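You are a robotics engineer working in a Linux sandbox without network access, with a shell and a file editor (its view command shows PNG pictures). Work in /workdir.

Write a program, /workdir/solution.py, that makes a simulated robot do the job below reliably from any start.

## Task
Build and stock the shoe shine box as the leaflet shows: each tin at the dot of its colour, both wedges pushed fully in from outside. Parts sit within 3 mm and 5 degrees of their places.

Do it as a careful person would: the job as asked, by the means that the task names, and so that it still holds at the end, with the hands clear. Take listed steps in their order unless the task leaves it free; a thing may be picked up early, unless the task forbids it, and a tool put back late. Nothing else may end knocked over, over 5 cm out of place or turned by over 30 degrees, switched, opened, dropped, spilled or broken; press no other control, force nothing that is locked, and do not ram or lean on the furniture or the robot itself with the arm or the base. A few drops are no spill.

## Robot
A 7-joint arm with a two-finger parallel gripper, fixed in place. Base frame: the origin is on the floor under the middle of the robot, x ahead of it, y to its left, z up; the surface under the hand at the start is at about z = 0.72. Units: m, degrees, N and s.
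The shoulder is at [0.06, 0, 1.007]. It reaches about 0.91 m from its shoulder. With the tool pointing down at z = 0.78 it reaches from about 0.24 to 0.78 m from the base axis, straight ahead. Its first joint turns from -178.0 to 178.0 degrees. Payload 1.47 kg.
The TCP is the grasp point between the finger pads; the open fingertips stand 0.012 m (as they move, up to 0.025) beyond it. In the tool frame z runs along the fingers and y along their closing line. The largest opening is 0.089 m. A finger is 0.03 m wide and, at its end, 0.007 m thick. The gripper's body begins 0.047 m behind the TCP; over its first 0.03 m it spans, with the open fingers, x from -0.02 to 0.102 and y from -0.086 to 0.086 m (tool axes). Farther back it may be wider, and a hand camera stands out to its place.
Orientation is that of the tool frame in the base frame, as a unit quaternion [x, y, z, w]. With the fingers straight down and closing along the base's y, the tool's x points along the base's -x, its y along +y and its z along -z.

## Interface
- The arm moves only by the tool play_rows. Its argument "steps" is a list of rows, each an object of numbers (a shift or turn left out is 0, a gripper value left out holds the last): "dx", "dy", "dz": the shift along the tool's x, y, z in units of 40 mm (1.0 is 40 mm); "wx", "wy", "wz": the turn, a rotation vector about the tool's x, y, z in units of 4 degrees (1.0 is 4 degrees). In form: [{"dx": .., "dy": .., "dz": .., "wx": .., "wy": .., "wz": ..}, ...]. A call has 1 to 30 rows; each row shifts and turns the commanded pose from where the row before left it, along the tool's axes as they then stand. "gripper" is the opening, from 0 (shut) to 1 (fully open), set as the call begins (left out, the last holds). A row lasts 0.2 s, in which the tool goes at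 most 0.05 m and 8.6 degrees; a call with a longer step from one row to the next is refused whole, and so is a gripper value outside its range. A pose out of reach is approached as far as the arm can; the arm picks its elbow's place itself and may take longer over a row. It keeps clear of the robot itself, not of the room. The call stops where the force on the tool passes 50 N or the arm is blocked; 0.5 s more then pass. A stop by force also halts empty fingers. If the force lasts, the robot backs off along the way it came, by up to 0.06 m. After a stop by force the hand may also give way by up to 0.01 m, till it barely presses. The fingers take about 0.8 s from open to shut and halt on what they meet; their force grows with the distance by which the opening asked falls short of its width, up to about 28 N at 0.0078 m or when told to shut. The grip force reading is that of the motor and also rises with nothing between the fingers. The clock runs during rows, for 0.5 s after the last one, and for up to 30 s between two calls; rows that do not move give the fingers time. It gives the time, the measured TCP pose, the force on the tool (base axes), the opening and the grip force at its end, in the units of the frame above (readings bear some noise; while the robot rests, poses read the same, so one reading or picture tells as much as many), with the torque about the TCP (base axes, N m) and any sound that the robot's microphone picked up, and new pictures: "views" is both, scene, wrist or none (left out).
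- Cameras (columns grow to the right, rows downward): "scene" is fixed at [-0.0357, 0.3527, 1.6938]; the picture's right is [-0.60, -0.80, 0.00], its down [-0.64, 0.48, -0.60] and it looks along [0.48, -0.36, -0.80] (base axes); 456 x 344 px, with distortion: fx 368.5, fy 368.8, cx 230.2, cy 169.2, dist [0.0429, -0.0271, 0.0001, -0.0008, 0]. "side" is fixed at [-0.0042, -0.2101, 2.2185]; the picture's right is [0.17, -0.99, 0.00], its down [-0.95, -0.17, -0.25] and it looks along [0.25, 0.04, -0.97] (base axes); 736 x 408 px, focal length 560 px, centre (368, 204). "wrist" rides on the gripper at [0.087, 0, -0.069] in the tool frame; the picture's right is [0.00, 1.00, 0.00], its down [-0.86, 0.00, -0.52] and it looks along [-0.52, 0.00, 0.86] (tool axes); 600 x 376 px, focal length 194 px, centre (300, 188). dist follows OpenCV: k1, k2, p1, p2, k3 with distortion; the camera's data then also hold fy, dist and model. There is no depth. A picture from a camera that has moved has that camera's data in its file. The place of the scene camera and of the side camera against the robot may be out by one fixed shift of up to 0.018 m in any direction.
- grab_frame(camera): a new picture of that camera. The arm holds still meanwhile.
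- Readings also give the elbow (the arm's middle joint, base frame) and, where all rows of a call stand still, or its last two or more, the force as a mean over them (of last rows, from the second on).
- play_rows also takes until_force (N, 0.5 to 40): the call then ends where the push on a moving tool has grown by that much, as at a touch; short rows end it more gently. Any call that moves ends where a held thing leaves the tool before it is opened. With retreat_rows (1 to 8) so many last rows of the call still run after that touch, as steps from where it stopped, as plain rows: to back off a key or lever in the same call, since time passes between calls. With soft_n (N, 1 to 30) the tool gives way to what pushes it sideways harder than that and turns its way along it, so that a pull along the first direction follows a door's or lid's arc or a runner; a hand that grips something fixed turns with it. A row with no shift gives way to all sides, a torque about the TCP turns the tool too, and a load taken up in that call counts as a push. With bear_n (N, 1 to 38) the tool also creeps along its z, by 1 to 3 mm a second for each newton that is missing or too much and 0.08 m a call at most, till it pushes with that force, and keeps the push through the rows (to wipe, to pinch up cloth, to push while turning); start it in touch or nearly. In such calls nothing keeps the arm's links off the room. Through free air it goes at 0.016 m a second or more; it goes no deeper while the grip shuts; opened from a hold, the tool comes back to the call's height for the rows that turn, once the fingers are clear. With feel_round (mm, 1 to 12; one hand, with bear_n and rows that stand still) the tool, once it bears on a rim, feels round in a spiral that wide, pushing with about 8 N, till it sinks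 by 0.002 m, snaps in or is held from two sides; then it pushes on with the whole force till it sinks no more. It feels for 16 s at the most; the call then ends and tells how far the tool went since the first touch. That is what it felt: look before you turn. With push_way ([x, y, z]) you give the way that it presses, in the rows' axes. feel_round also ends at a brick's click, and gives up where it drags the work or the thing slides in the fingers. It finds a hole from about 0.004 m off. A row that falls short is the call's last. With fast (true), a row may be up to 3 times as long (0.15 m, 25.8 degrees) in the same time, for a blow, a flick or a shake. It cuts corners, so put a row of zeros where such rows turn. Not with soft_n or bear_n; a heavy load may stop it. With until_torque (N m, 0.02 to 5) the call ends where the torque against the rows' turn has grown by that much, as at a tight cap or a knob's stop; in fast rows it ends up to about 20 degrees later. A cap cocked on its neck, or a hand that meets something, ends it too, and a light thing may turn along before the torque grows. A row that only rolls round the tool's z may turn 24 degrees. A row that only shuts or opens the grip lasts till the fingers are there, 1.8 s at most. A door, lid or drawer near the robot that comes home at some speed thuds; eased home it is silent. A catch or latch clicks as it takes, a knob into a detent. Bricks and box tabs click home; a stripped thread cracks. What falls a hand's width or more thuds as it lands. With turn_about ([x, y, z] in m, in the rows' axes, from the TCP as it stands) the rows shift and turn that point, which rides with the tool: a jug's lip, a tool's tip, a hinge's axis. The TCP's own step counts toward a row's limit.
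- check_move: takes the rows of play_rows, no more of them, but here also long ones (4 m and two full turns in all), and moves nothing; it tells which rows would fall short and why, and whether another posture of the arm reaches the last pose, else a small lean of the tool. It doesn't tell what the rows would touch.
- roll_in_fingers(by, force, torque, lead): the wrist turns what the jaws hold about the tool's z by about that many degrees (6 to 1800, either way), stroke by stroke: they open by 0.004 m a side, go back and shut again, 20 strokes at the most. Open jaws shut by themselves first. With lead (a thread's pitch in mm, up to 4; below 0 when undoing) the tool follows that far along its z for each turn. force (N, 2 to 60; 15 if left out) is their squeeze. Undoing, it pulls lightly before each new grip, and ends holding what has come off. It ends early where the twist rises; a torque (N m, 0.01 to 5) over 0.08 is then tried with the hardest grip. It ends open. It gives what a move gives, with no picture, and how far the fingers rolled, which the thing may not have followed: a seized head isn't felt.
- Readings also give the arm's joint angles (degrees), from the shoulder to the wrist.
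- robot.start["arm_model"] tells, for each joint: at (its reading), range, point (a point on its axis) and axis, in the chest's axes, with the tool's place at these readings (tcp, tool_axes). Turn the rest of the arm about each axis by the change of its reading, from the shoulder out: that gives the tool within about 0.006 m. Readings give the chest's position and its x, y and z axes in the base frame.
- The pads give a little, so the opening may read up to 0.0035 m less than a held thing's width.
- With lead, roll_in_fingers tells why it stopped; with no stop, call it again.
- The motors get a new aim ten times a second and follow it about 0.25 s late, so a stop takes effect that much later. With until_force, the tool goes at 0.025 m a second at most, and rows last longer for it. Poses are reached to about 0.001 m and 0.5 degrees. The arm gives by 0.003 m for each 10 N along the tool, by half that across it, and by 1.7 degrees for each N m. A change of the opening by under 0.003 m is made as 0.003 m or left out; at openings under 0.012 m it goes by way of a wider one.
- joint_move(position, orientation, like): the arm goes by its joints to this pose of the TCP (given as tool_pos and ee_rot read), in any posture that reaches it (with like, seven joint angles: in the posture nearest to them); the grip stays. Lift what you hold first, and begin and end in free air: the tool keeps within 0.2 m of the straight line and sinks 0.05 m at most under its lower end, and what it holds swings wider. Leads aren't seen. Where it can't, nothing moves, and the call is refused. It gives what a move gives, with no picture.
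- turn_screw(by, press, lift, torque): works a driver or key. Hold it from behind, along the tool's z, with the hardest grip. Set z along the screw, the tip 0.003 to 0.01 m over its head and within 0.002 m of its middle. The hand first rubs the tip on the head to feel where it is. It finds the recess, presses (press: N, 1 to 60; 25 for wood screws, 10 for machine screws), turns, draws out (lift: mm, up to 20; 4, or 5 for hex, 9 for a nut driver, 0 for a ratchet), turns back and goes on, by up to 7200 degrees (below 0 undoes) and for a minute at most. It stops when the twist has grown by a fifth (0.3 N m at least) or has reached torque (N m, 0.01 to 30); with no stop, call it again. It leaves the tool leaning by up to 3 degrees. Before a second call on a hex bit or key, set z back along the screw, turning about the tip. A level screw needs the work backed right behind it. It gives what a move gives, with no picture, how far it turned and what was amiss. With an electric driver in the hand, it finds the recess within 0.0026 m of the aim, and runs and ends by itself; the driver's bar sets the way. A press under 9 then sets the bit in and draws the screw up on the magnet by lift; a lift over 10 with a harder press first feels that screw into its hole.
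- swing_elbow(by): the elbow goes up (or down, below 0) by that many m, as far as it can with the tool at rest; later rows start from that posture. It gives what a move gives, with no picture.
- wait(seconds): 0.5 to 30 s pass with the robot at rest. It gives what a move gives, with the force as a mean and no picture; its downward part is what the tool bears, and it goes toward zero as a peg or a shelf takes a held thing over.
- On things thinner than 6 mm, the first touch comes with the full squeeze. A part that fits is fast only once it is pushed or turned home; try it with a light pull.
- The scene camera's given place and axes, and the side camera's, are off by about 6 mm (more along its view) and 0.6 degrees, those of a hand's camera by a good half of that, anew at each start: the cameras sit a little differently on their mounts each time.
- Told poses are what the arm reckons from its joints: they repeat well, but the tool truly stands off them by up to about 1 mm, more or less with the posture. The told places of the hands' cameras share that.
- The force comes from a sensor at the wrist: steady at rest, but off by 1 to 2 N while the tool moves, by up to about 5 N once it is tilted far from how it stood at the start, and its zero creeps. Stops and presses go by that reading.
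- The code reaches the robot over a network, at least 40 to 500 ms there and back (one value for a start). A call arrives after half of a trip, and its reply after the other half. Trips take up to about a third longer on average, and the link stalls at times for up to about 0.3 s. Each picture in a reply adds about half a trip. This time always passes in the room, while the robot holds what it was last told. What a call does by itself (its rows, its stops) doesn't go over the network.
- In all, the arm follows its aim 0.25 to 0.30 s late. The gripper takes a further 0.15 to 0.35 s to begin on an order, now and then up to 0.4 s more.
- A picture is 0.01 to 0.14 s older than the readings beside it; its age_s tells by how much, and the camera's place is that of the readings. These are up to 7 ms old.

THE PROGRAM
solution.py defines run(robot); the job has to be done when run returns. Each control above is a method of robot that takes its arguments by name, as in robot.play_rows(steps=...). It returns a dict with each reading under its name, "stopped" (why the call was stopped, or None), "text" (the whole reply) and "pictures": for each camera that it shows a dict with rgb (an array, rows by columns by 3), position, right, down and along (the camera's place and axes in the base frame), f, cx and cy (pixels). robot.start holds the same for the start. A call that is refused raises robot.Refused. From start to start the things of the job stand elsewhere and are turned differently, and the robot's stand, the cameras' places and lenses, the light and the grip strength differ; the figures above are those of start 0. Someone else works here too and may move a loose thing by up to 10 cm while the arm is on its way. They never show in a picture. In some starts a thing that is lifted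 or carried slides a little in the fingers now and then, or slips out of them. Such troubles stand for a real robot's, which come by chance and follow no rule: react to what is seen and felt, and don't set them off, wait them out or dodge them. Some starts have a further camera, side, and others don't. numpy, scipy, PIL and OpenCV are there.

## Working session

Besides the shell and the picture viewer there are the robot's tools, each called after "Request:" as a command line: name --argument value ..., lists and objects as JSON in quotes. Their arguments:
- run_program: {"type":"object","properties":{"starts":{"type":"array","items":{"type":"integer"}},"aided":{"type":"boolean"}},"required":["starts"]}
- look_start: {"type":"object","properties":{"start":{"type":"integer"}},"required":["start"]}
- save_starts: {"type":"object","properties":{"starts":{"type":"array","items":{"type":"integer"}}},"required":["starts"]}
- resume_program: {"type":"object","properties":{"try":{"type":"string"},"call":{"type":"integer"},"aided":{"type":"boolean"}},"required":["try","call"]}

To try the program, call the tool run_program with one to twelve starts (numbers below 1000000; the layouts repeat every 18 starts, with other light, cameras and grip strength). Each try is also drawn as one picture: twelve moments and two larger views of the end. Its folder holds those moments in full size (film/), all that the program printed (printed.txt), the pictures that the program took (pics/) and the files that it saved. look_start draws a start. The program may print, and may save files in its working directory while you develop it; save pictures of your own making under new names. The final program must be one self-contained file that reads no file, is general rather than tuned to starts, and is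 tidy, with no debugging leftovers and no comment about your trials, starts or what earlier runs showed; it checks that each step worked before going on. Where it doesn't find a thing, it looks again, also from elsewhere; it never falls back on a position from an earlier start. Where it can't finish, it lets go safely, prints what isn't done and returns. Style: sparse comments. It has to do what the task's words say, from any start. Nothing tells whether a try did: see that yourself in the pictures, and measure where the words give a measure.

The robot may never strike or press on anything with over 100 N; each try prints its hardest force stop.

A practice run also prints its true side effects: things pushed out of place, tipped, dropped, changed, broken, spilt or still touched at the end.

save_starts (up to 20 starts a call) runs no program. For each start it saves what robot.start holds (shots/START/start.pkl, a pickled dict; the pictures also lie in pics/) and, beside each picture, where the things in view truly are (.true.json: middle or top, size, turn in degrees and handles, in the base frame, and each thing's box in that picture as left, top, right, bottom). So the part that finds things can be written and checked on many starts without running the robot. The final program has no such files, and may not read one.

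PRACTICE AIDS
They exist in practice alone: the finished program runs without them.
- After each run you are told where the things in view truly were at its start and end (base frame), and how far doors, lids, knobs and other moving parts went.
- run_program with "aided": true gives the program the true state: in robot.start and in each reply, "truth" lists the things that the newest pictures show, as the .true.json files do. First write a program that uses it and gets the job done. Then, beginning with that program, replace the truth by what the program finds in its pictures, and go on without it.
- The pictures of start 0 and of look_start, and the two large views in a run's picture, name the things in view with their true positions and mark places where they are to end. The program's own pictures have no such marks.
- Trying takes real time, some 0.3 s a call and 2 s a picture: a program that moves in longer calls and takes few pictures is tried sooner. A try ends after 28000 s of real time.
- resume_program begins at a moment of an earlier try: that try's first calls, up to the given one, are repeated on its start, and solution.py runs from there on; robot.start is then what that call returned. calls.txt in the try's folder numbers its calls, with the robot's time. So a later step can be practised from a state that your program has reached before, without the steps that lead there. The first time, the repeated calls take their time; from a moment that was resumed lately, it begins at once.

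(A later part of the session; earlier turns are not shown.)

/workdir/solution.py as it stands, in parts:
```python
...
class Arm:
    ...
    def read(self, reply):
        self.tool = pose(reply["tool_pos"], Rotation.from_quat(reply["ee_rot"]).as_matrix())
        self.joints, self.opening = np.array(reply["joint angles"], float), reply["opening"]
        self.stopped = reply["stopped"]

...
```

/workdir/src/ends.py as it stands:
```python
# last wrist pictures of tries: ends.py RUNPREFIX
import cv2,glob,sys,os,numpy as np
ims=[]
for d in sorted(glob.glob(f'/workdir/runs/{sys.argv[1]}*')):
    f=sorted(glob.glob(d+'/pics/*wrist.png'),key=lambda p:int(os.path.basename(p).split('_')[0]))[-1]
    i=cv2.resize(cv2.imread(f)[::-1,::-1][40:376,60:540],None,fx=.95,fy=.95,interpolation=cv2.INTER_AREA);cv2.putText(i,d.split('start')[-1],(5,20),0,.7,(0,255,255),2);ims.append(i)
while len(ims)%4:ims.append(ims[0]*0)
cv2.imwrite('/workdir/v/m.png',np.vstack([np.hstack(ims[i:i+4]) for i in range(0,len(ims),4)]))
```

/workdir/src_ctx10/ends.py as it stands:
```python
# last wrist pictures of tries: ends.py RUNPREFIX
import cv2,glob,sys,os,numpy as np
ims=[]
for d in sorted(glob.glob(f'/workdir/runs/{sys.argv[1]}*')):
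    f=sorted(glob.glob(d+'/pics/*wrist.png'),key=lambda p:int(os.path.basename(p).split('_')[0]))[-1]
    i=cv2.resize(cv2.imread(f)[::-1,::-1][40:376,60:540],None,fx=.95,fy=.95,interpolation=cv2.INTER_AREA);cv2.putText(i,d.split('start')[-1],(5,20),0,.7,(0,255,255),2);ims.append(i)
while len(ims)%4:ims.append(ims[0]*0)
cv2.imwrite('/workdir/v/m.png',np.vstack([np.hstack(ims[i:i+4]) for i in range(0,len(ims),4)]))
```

Request:
run_program --starts '[181,182,183,184,185,186,187,188]'

```text
start 181: the program ran to its end; ended at 1098 s after 596 calls; force stops 0; side effects: none; picture: runs/029_start181/film.png
truly, at the start (base frame, m): pine end panel middle [0.272, 0.541, 0.807], turned -45.0 degrees; dark side slat middle [0.254, 0.439, 0.748], turned 45.0 degrees; dark wedge middle [0.104, 0.344, 0.739], turned 1.0 degrees; black buffing brush middle [0.544, -0.031, 0.746], turned 156.0 degrees; white cream bottle middle [0.71, 0.181, 0.768], turned -170.0 degrees; pine end panel middle [0.64, 0.173, 0.807], turned -45.0 degrees; dark side slat middle [0.537, 0.156, 0.748], turned 45.0 degrees; dark wedge middle [0.384, 0.134, 0.739], turned -50.0 degrees; beige buffing brush middle [0.636, -0.117, 0.745], turned -83.0 degrees; white cream bottle middle [0.774, -0.011, 0.734], turned 177.0 degrees; black polish tin middle [0.184, 0.559, 0.757], turned -120.0 degrees; brown polish tin middle [0.247, 0.622, 0.757], turned -120.0 degrees; red polish tin middle [0.141, 0.601, 0.757], turned -120.0 degrees; blue polish tin middle [0.205, 0.665, 0.757], turned -120.0 degrees; round polish dauber middle [0.739, 0.131, 0.777], turned -45.0 degrees; pine top bar middle [0.496, 0.398, 0.748], turned -45.0 degrees
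truly, at the end (base frame, m): pine end panel middle [0.295, 0.392, 0.815], turned -45.0 degrees; dark side slat middle [0.444, 0.345, 0.792], turned -45.0 degrees; dark wedge middle [0.296, 0.391, 0.878], turned 135.0 degrees; black buffing brush middle [0.317, 0.321, 0.754], turned -45.0 degrees; white cream bottle middle [0.457, 0.281, 0.776], turned -110.0 degrees; pine end panel middle [0.49, 0.197, 0.815], turned -45.0 degrees; dark side slat middle [0.342, 0.244, 0.792], turned -45.0 degrees; dark wedge middle [0.49, 0.198, 0.878], turned -45.0 degrees; beige buffing brush middle [0.395, 0.245, 0.754], turned -45.0 degrees; white cream bottle middle [0.49, 0.248, 0.776], turned -9.0 degrees; black polish tin middle [0.342, 0.391, 0.765], turned 45.0 degrees; brown polish tin middle [0.368, 0.365, 0.765], turned 45.0 degrees; red polish tin middle [0.395, 0.339, 0.765], turned 45.0 degrees; blue polish tin middle [0.421, 0.313, 0.765], turned 45.0 degrees; round polish dauber middle [0.448, 0.196, 0.785], turned 75.0 degrees; pine top bar middle [0.393, 0.294, 0.867], turned -45.0 degrees
Trying again: the bottle is not where it was.
The box is built and stocked.

start 182: the program ran to its end; ended at 1834 s after 767 calls; force stops 0; side effects: none; picture: runs/029_start182/film.png
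truly, at the start (base frame, m): pine end panel middle [0.202, 0.612, 0.807], turned -45.0 degrees; dark side slat middle [0.184, 0.509, 0.748], turned 45.0 degrees; dark wedge middle [0.086, 0.335, 0.73], turned 142.0 degrees; black buffing brush middle [0.502, 0.028, 0.746], turned -49.0 degrees; white cream bottle middle [0.679, 0.133, 0.768], turned 126.0 degrees; pine end panel middle [0.569, 0.244, 0.807], turned -45.0 degrees; dark side slat middle [0.467, 0.226, 0.748], turned 45.0 degrees; dark wedge middle [0.427, 0.123, 0.739], turned -119.0 degrees; beige buffing brush middle [0.617, 0.059, 0.746], turned -119.0 degrees; white cream bottle middle [0.8, 0.142, 0.735], turned -130.0 degrees; black polish tin middle [0.113, 0.629, 0.757], turned -126.0 degrees; brown polish tin middle [0.177, 0.693, 0.757], turned -126.0 degrees; red polish tin middle [0.071, 0.672, 0.757], turned -126.0 degrees; blue polish tin middle [0.134, 0.735, 0.757], turned -126.0 degrees; round polish dauber middle [0.668, 0.202, 0.777], turned -45.0 degrees; pine top bar middle [0.426, 0.468, 0.748], turned -45.0 degrees
truly, at the end (base frame, m): pine end panel middle [0.225, 0.462, 0.815], turned -45.0 degrees; dark side slat middle [0.271, 0.314, 0.792], turned 135.0 degrees; dark wedge middle [0.225, 0.461, 0.878], turned 135.0 degrees; black buffing brush middle [0.247, 0.392, 0.754], turned 134.0 degrees; white cream bottle middle [0.386, 0.351, 0.776], turned 141.0 degrees; pine end panel middle [0.419, 0.267, 0.815], turned -45.0 degrees; dark side slat middle [0.373, 0.415, 0.792], turned 135.0 degrees; dark wedge middle [0.419, 0.268, 0.878], turned -45.0 degrees; beige buffing brush middle [0.324, 0.315, 0.754], turned -46.0 degrees; white cream bottle middle [0.419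, 0.318, 0.776], turned -46.0 degrees; black polish tin middle [0.272, 0.462, 0.765], turned -134.0 degrees; brown polish tin middle [0.297, 0.435, 0.765], turned -135.0 degrees; red polish tin middle [0.323, 0.409, 0.765], turned -134.0 degrees; blue polish tin middle [0.35, 0.383, 0.765], turned -135.0 degrees; round polish dauber middle [0.377, 0.266, 0.785], turned -26.0 degrees; pine top bar middle [0.322, 0.365, 0.867], turned -45.0 degrees
Trying again: the wedge slipped out of the fingers.
Trying again: the footrest slipped out of the fingers.
The box is built and stocked.

start 183: the program ran to its end; ended at 962 s after 553 calls; force stops 0; side effects: none; picture: runs/029_start183/film.png
truly, at the start (base frame, m): pine end panel middle [0.307, 0.506, 0.807], turned -45.0 degrees; dark side slat middle [0.29, 0.403, 0.748], turned 45.0 degrees; dark wedge middle [0.125, 0.318, 0.739], turned 89.0 degrees; black buffing brush middle [0.64, -0.123, 0.746], turned -94.0 degrees; white cream bottle middle [0.529, 0.0, 0.768], turned 62.0 degrees; pine end panel middle [0.675, 0.138, 0.807], turned -45.0 degrees; dark side slat middle [0.573, 0.12, 0.748], turned 45.0 degrees; dark wedge middle [0.404, 0.101, 0.739], turned 47.0 degrees; beige buffing brush middle [0.721, -0.014, 0.746], turned 22.0 degrees; white cream bottle middle [0.574, 0.038, 0.768], turned 32.0 degrees; black polish tin middle [0.219, 0.523, 0.757], turned -121.0 degrees; brown polish tin middle [0.283, 0.587, 0.757], turned -121.0 degrees; red polish tin middle [0.177, 0.566, 0.757], turned -121.0 degrees; blue polish tin middle [0.24, 0.629, 0.757], turned -121.0 degrees; round polish dauber middle [0.774, 0.096, 0.777], turned -45.0 degrees; pine top bar middle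 [0.532, 0.362, 0.748], turned -45.0 degrees
truly, at the end (base frame, m): pine end panel middle [0.33, 0.355, 0.815], turned -45.0 degrees; dark side slat middle [0.478, 0.309, 0.792], turned -45.0 degrees; dark wedge middle [0.33, 0.355, 0.878], turned 135.0 degrees; black buffing brush middle [0.353, 0.284, 0.754], turned -45.0 degrees; white cream bottle middle [0.526, 0.211, 0.776], turned 43.0 degrees; pine end panel middle [0.525, 0.161, 0.815], turned -45.0 degrees; dark side slat middle [0.376, 0.207, 0.792], turned -45.0 degrees; dark wedge middle [0.524, 0.161, 0.878], turned -45.0 degrees; beige buffing brush middle [0.43, 0.209, 0.754], turned -45.0 degrees; white cream bottle middle [0.493, 0.245, 0.776], turned 50.0 degrees; black polish tin middle [0.378, 0.355, 0.765], turned -134.0 degrees; brown polish tin middle [0.404, 0.328, 0.765], turned -134.0 degrees; red polish tin middle [0.43, 0.303, 0.765], turned -134.0 degrees; blue polish tin middle [0.456, 0.277, 0.765], turned -134.0 degrees; round polish dauber middle [0.484, 0.16, 0.785], turned 87.0 degrees; pine top bar middle [0.427, 0.258, 0.867], turned -45.0 degrees
The box is built and stocked.

start 184: the program ran to its end; ended at 1042 s after 575 calls; force stops 0; side effects: none; picture: runs/029_start184/film.png
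truly, at the start (base frame, m): pine end panel middle [0.272, 0.612, 0.807], turned -45.0 degrees; dark side slat middle [0.254, 0.509, 0.748], turned 45.0 degrees; dark wedge middle [0.112, 0.516, 0.739], turned 64.0 degrees; black buffing brush middle [0.564, 0.015, 0.746], turned -112.0 degrees; white cream bottle middle [0.646, 0.122, 0.768], turned -37.0 degrees; pine end panel middle [0.64, 0.244, 0.807], turned -45.0 degrees; dark side slat middle [0.537, 0.226, 0.748], turned 45.0 degrees; dark wedge middle [0.563, 0.163, 0.739], turned 111.0 degrees; beige buffing brush middle [0.729, 0.077, 0.746], turned 174.0 degrees; white cream bottle middle [0.693, 0.232, 0.768], turned -46.0 degrees; black polish tin middle [0.184, 0.629, 0.757], turned -129.0 degrees; brown polish tin middle [0.247, 0.693, 0.757], turned -129.0 degrees; red polish tin middle [0.141, 0.672, 0.757], turned -129.0 degrees; blue polish tin middle [0.205, 0.735, 0.757], turned -129.0 degrees; round polish dauber middle [0.739, 0.202, 0.777], turned -45.0 degrees; pine top bar middle [0.496, 0.468, 0.748], turned -45.0 degrees
truly, at the end (base frame, m): pine end panel middle [0.295, 0.462, 0.815], turned -45.0 degrees; dark side slat middle [0.443, 0.416, 0.792], turned 135.0 degrees; dark wedge middle [0.296, 0.462, 0.878], turned 135.0 degrees; black buffing brush middle [0.318, 0.393, 0.754], turned -45.0 degrees; white cream bottle middle [0.491, 0.318, 0.776], turned -67.0 degrees; pine end panel middle [0.49, 0.267, 0.815], turned -45.0 degrees; dark side slat middle [0.342, 0.314, 0.792], turned 135.0 degrees; dark wedge middle [0.49, 0.269, 0.878], turned -45.0 degrees; beige buffing brush middle [0.394, 0.317, 0.754], turned 135.0 degrees; white cream bottle middle [0.457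, 0.352, 0.776], turned 60.0 degrees; black polish tin middle [0.342, 0.462, 0.765], turned -133.0 degrees; brown polish tin middle [0.369, 0.436, 0.765], turned -135.0 degrees; red polish tin middle [0.395, 0.41, 0.765], turned -133.0 degrees; blue polish tin middle [0.421, 0.383, 0.765], turned -135.0 degrees; round polish dauber middle [0.449, 0.266, 0.785], turned 45.0 degrees; pine top bar middle [0.393, 0.365, 0.867], turned -45.0 degrees
Trying again: the end panel slipped out of the fingers.
The box is built and stocked.

start 185: the program ran to its end; ended at 807 s after 525 calls; force stops 0; side effects: none; picture: runs/029_start185/film.png
truly, at the start (base frame, m): pine end panel middle [0.525, 0.09, 0.807], turned -90.0 degrees; dark side slat middle [0.44, 0.03, 0.748], turned 0.0 degrees; dark wedge middle [0.269, 0.129, 0.739], turned 66.0 degrees; black buffing brush middle [0.474, -0.522, 0.746], turned 110.0 degrees; white cream bottle middle [0.361, -0.671, 0.753], turned -66.0 degrees; pine end panel middle [0.525, -0.43, 0.807], turned -90.0 degrees; dark side slat middle [0.44, -0.37, 0.748], turned 0.0 degrees; dark wedge middle [0.319, -0.454, 0.739], turned -77.0 degrees; beige buffing brush middle [0.377, -0.503, 0.746], turned 97.0 degrees; white cream bottle middle [0.314, -0.29, 0.768], turned -148.0 degrees; black polish tin middle [0.475, 0.165, 0.757], turned -167.0 degrees; brown polish tin middle [0.565, 0.165, 0.757], turned -167.0 degrees; red polish tin middle [0.475, 0.225, 0.757], turned -167.0 degrees; blue polish tin middle [0.565, 0.225, 0.757], turned -167.0 degrees; round polish dauber middle [0.565, -0.53, 0.777], turned -90.0 degrees; pine top bar middle [0.582, -0.17, 0.748], turned -90.0 degrees
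truly, at the end (base frame, m): pine end panel middle [0.436, -0.032, 0.815], turned -90.0 degrees; dark side slat middle [0.363, -0.17, 0.792], turned -90.0 degrees; dark wedge middle [0.436, -0.033, 0.878], turned 90.0 degrees; black buffing brush middle [0.402, -0.099, 0.754], turned 90.0 degrees; white cream bottle middle [0.472, -0.272, 0.776], turned 64.0 degrees; pine end panel middle [0.435, -0.308, 0.815], turned -90.0 degrees; dark side slat middle [0.507, -0.171, 0.792], turned -90.0 degrees; dark wedge middle [0.436, -0.308, 0.878], turned -90.0 degrees; beige buffing brush middle [0.401, -0.206, 0.754], turned 90.0 degrees; white cream bottle middle [0.472, -0.225, 0.776], turned -135.0 degrees; black polish tin middle [0.469, -0.066, 0.765], turned -179.0 degrees; brown polish tin middle [0.469, -0.104, 0.765], turned 0.0 degrees; red polish tin middle [0.469, -0.14, 0.765], turned -179.0 degrees; blue polish tin middle [0.469, -0.177, 0.765], turned -179.0 degrees; round polish dauber middle [0.405, -0.28, 0.785], turned -15.0 degrees; pine top bar middle [0.436, -0.171, 0.867], turned -90.0 degrees
Trying again: the wedge is not where it was.
The box is built and stocked.

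start 186: the program ran to its end; ended at 1042 s after 562 calls; force stops 0; side effects: none; picture: runs/029_start186/film.png
truly, at the start (base frame, m): pine end panel middle [0.343, 0.541, 0.807], turned -45.0 degrees; dark side slat middle [0.325, 0.439, 0.748], turned 45.0 degrees; dark wedge middle [0.295, 0.309, 0.739], turned -44.0 degrees; black buffing brush middle [0.673, -0.09, 0.746], turned 180.0 degrees; white cream bottle middle [0.607, -0.027, 0.768], turned 33.0 degrees; pine end panel middle [0.711, 0.174, 0.807], turned -45.0 degrees; dark side slat middle [0.608, 0.156, 0.748], turned 45.0 degrees; dark wedge middle [0.747, 0.13, 0.739], turned -107.0 degrees; beige buffing brush middle [0.693, 0.007, 0.746], turned -41.0 degrees; white cream bottle middle [0.808, 0.01, 0.768], turned -21.0 degrees; black polish tin middle [0.254, 0.559, 0.757], turned -129.0 degrees; brown polish tin middle [0.318, 0.622, 0.757], turned -129.0 degrees; red polish tin middle [0.212, 0.601, 0.757], turned -129.0 degrees; blue polish tin middle [0.276, 0.665, 0.757], turned -129.0 degrees; round polish dauber middle [0.81, 0.131, 0.777], turned -45.0 degrees; pine top bar middle [0.567, 0.398, 0.748], turned -45.0 degrees
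truly, at the end (base frame, m): pine end panel middle [0.366, 0.391, 0.815], turned -45.0 degrees; dark side slat middle [0.412, 0.243, 0.792], turned -45.0 degrees; dark wedge middle [0.561, 0.197, 0.878], turned -45.0 degrees; black buffing brush middle [0.389, 0.321, 0.754], turned 135.0 degrees; white cream bottle middle [0.528, 0.281, 0.776], turned 62.0 degrees; pine end panel middle [0.561, 0.196, 0.815], turned -45.0 degrees; dark side slat middle [0.515, 0.345, 0.792], turned -45.0 degrees; dark wedge middle [0.367, 0.391, 0.878], turned 135.0 degrees; beige buffing brush middle [0.465, 0.244, 0.754], turned -45.0 degrees; white cream bottle middle [0.561, 0.248, 0.776], turned -54.0 degrees; black polish tin middle [0.414, 0.391, 0.765], turned -134.0 degrees; brown polish tin middle [0.439, 0.365, 0.765], turned -134.0 degrees; red polish tin middle [0.466, 0.339, 0.765], turned -134.0 degrees; blue polish tin middle [0.492, 0.313, 0.765], turned -135.0 degrees; round polish dauber middle [0.52, 0.196, 0.785], turned -77.0 degrees; pine top bar middle [0.464, 0.294, 0.867], turned -45.0 degrees
Trying again: the wedge slipped out of the fingers.
The box is built and stocked.

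start 187: the program ran to its end; ended at 1139 s after 584 calls; force stops 0; side effects: none; picture: runs/029_start187/film.png
truly, at the start (base frame, m): pine end panel middle [0.307, 0.647, 0.807], turned -45.0 degrees; dark side slat middle [0.29, 0.545, 0.748], turned 45.0 degrees; dark wedge middle [0.195, 0.508, 0.739], turned -150.0 degrees; black buffing brush middle [0.663, -0.006, 0.746], turned -55.0 degrees; white cream bottle middle [0.592, 0.103, 0.768], turned -47.0 degrees; pine end panel middle [0.675, 0.28, 0.807], turned -45.0 degrees; dark side slat middle [0.573, 0.262, 0.748], turned 45.0 degrees; dark wedge middle [0.39, 0.268, 0.739], turned -46.0 degrees; beige buffing brush middle [0.672, 0.198, 0.746], turned -122.0 degrees; white cream bottle middle [0.775, 0.143, 0.768], turned -91.0 degrees; black polish tin middle [0.219, 0.665, 0.757], turned -128.0 degrees; brown polish tin middle [0.283, 0.728, 0.757], turned -128.0 degrees; red polish tin middle [0.176, 0.707, 0.757], turned -128.0 degrees; blue polish tin middle [0.24, 0.771, 0.757], turned -128.0 degrees; round polish dauber middle [0.774, 0.237, 0.777], turned -45.0 degrees; pine top bar middle [0.532, 0.504, 0.748], turned -45.0 degrees
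truly, at the end (base frame, m): pine end panel middle [0.331, 0.497, 0.815], turned -45.0 degrees; dark side slat middle [0.378, 0.349, 0.792], turned 135.0 degrees; dark wedge middle [0.332, 0.497, 0.878], turned 135.0 degrees; black buffing brush middle [0.354, 0.427, 0.754], turned 135.0 degrees; white cream bottle middle [0.493, 0.387, 0.776], turned -16.0 degrees; pine end panel middle [0.526, 0.303, 0.815], turned -45.0 degrees; dark side slat middle [0.479, 0.451, 0.792], turned 135.0 degrees; dark wedge middle [0.526, 0.303, 0.878], turned -45.0 degrees; beige buffing brush middle [0.43, 0.35, 0.754], turned 135.0 degrees; white cream bottle middle [0.526, 0.354, 0.776], turned -121.0 degrees; black polish tin middle [0.378, 0.497, 0.765], turned -135.0 degrees; brown polish tin middle [0.403, 0.47, 0.765], turned -135.0 degrees; red polish tin middle [0.43, 0.443, 0.765], turned -135.0 degrees; blue polish tin middle [0.457, 0.418, 0.765], turned -135.0 degrees; round polish dauber middle [0.484, 0.302, 0.785], turned -97.0 degrees; pine top bar middle [0.428, 0.4, 0.867], turned -45.0 degrees
Trying again: the end panel slipped out of the fingers.
Trying again: the slat slipped out of the fingers.
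The box is built and stocked.

start 188: the program ran to its end; ended at 1094 s after 558 calls; force stops 0; side effects: none; picture: runs/029_start188/film.png
truly, at the start (base frame, m): pine end panel middle [0.307, 0.506, 0.807], turned -45.0 degrees; dark side slat middle [0.29, 0.403, 0.748], turned 45.0 degrees; dark wedge middle [0.136, 0.308, 0.739], turned 39.0 degrees; black buffing brush middle [0.608, -0.078, 0.746], turned -49.0 degrees; white cream bottle middle [0.574, 0.021, 0.768], turned -38.0 degrees; pine end panel middle [0.675, 0.138, 0.807], turned -45.0 degrees; dark side slat middle [0.573, 0.12, 0.748], turned 45.0 degrees; dark wedge middle [0.46, 0.067, 0.739], turned -30.0 degrees; beige buffing brush middle [0.709, -0.066, 0.746], turned -32.0 degrees; white cream bottle middle [0.805, 0.054, 0.768], turned -121.0 degrees; black polish tin middle [0.219, 0.523, 0.757], turned -128.0 degrees; brown polish tin middle [0.283, 0.587, 0.757], turned -128.0 degrees; red polish tin middle [0.177, 0.566, 0.757], turned -128.0 degrees; blue polish tin middle [0.24, 0.629, 0.757], turned -128.0 degrees; round polish dauber middle [0.774, 0.096, 0.777], turned -45.0 degrees; pine top bar middle [0.532, 0.362, 0.748], turned -45.0 degrees
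truly, at the end (base frame, m): pine end panel middle [0.33, 0.355, 0.815], turned -45.0 degrees; dark side slat middle [0.479, 0.309, 0.792], turned -45.0 degrees; dark wedge middle [0.331, 0.354, 0.878], turned 135.0 degrees; black buffing brush middle [0.352, 0.285, 0.754], turned -45.0 degrees; white cream bottle middle [0.493, 0.245, 0.776], turned -9.0 degrees; pine end panel middle [0.525, 0.161, 0.815], turned -45.0 degrees; dark side slat middle [0.377, 0.207, 0.792], turned -45.0 degrees; dark wedge middle [0.524, 0.161, 0.878], turned -45.0 degrees; beige buffing brush middle [0.429, 0.208, 0.754], turned -45.0 degrees; white cream bottle middle [0.525, 0.211, 0.776], turned -134.0 degrees; black polish tin middle [0.378, 0.355, 0.765], turned -135.0 degrees; brown polish tin middle [0.404, 0.329, 0.765], turned -135.0 degrees; red polish tin middle [0.431, 0.303, 0.765], turned -135.0 degrees; blue polish tin middle [0.457, 0.277, 0.765], turned -135.0 degrees; round polish dauber middle [0.484, 0.16, 0.785], turned 89.0 degrees; pine top bar middle [0.428, 0.258, 0.867], turned -45.0 degrees
The box is built and stocked.
```

```bash
cd /workdir && python src/ends.py 029 && cmp solution.py solution_028.py && cat runs/02[89]*/printed.txt | sort | uniq -c; grep -l slipped runs/02[89]*/printed.txt | wc -l
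```

```text
     16 The box is built and stocked.
      1 Trying again: no grip gets the top bar to its place.
      1 Trying again: something near the black brush has moved.
      1 Trying again: the beige brush slipped out of the fingers.
      1 Trying again: the black tin does not go in.
      4 Trying again: the bottle is not where it was.
      2 Trying again: the bottle slipped out of the fingers.
      2 Trying again: the end panel slipped out of the fingers.
      1 Trying again: the footrest is not where it was.
      2 Trying again: the footrest slipped out of the fingers.
      2 Trying again: the slat slipped out of the fingers.
      1 Trying again: the top bar slipped out of the fingers.
      1 Trying again: the wedge is not where it was.
      2 Trying again: the wedge slipped out of the fingers.
7
```

View /workdir/v/m.png

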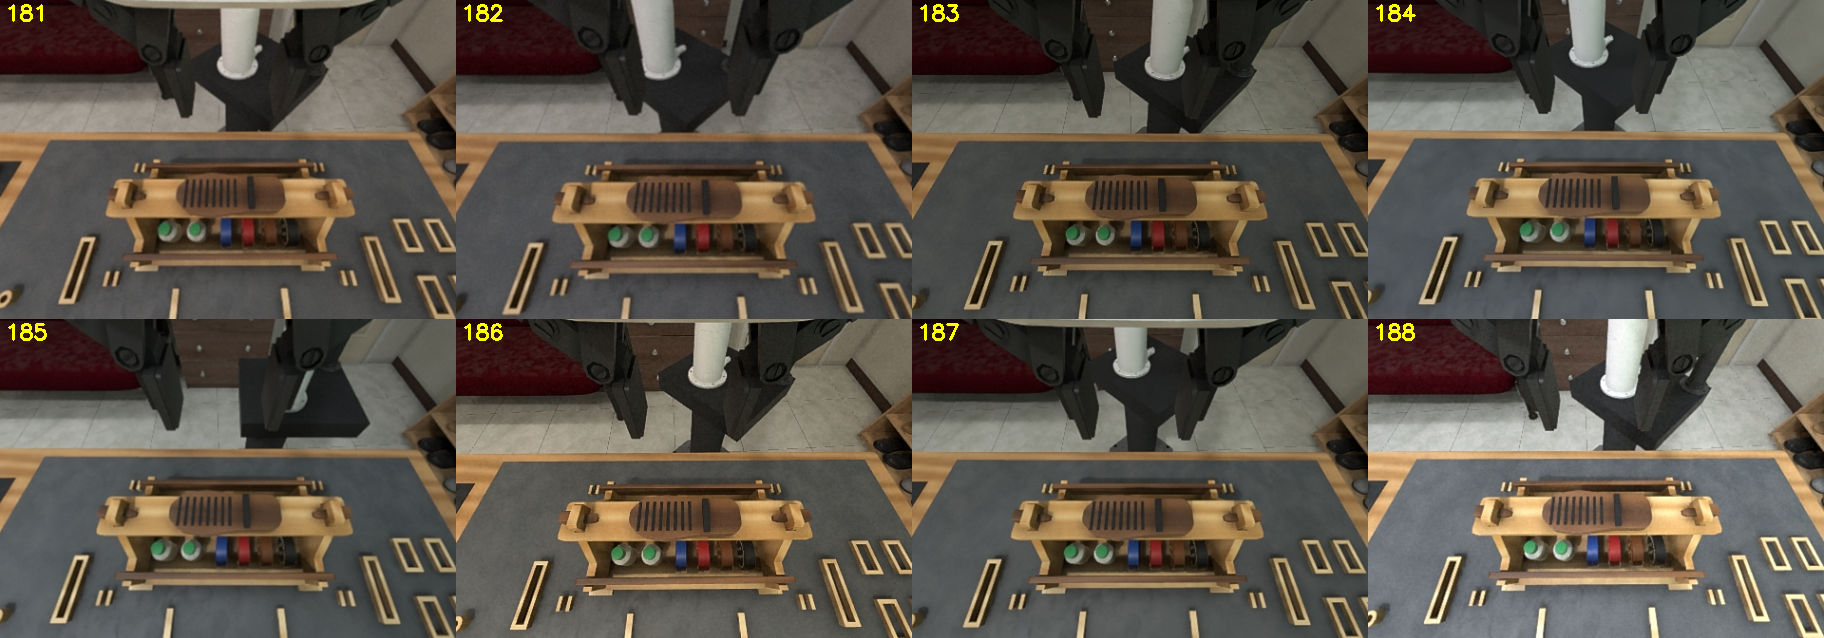

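```bash
cd /workdir && python - <<'E'
import cv2,numpy as np,glob,os
a=[]
for s in (181,183,185,188):
    f=sorted(glob.glob(f'/workdir/runs/029_start{s}/pics/*wrist.png'),key=lambda p:int(os.path.basename(p).split('_')[0]))[-1]
    i=cv2.imread(f)[::-1,::-1][205:330,150:450];i=cv2.resize(np.uint8(255*(i/255)**.7),None,fx=3,fy=3,interpolation=cv2.INTER_CUBIC);cv2.putText(i,str(s),(5,20),0,.7,(0,255,255),2);a.append(i)
cv2.imwrite('/workdir/v/m.png',np.vstack([np.hstack(a[:2]),np.hstack(a[2:])]))
E
python -c "import ast;ast.parse(open('/workdir/solution.py').read())"; tail -14 solution.py
```

```text
    def undone(self):
        missing = [seat.name for step in self.steps for seat in step if seat.part is None]
        return ", ".join(missing) or ("the last check" if self.steps else "the whole job")


def run(robot):
    job = Job(robot)
    try:
        job.prepare()
        job.build()
        print("The box is built and stocked.")
    except (Trouble, robot.Refused) as trouble:
        job.let_go()
        print(f"Stopped: {trouble}. Not done: {job.undone()}.")
```

View /workdir/v/m.png

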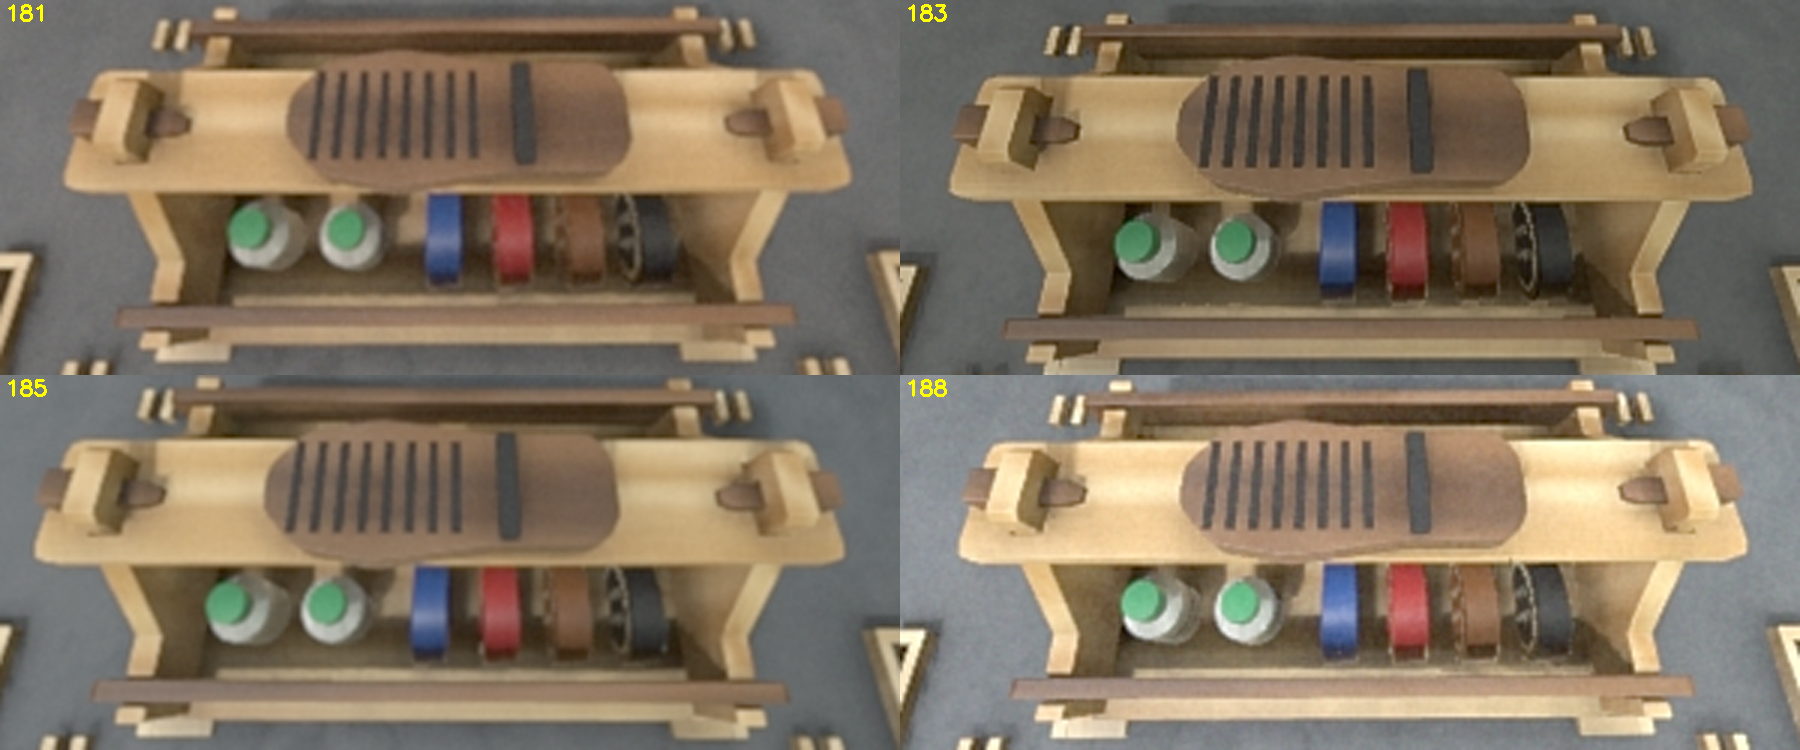

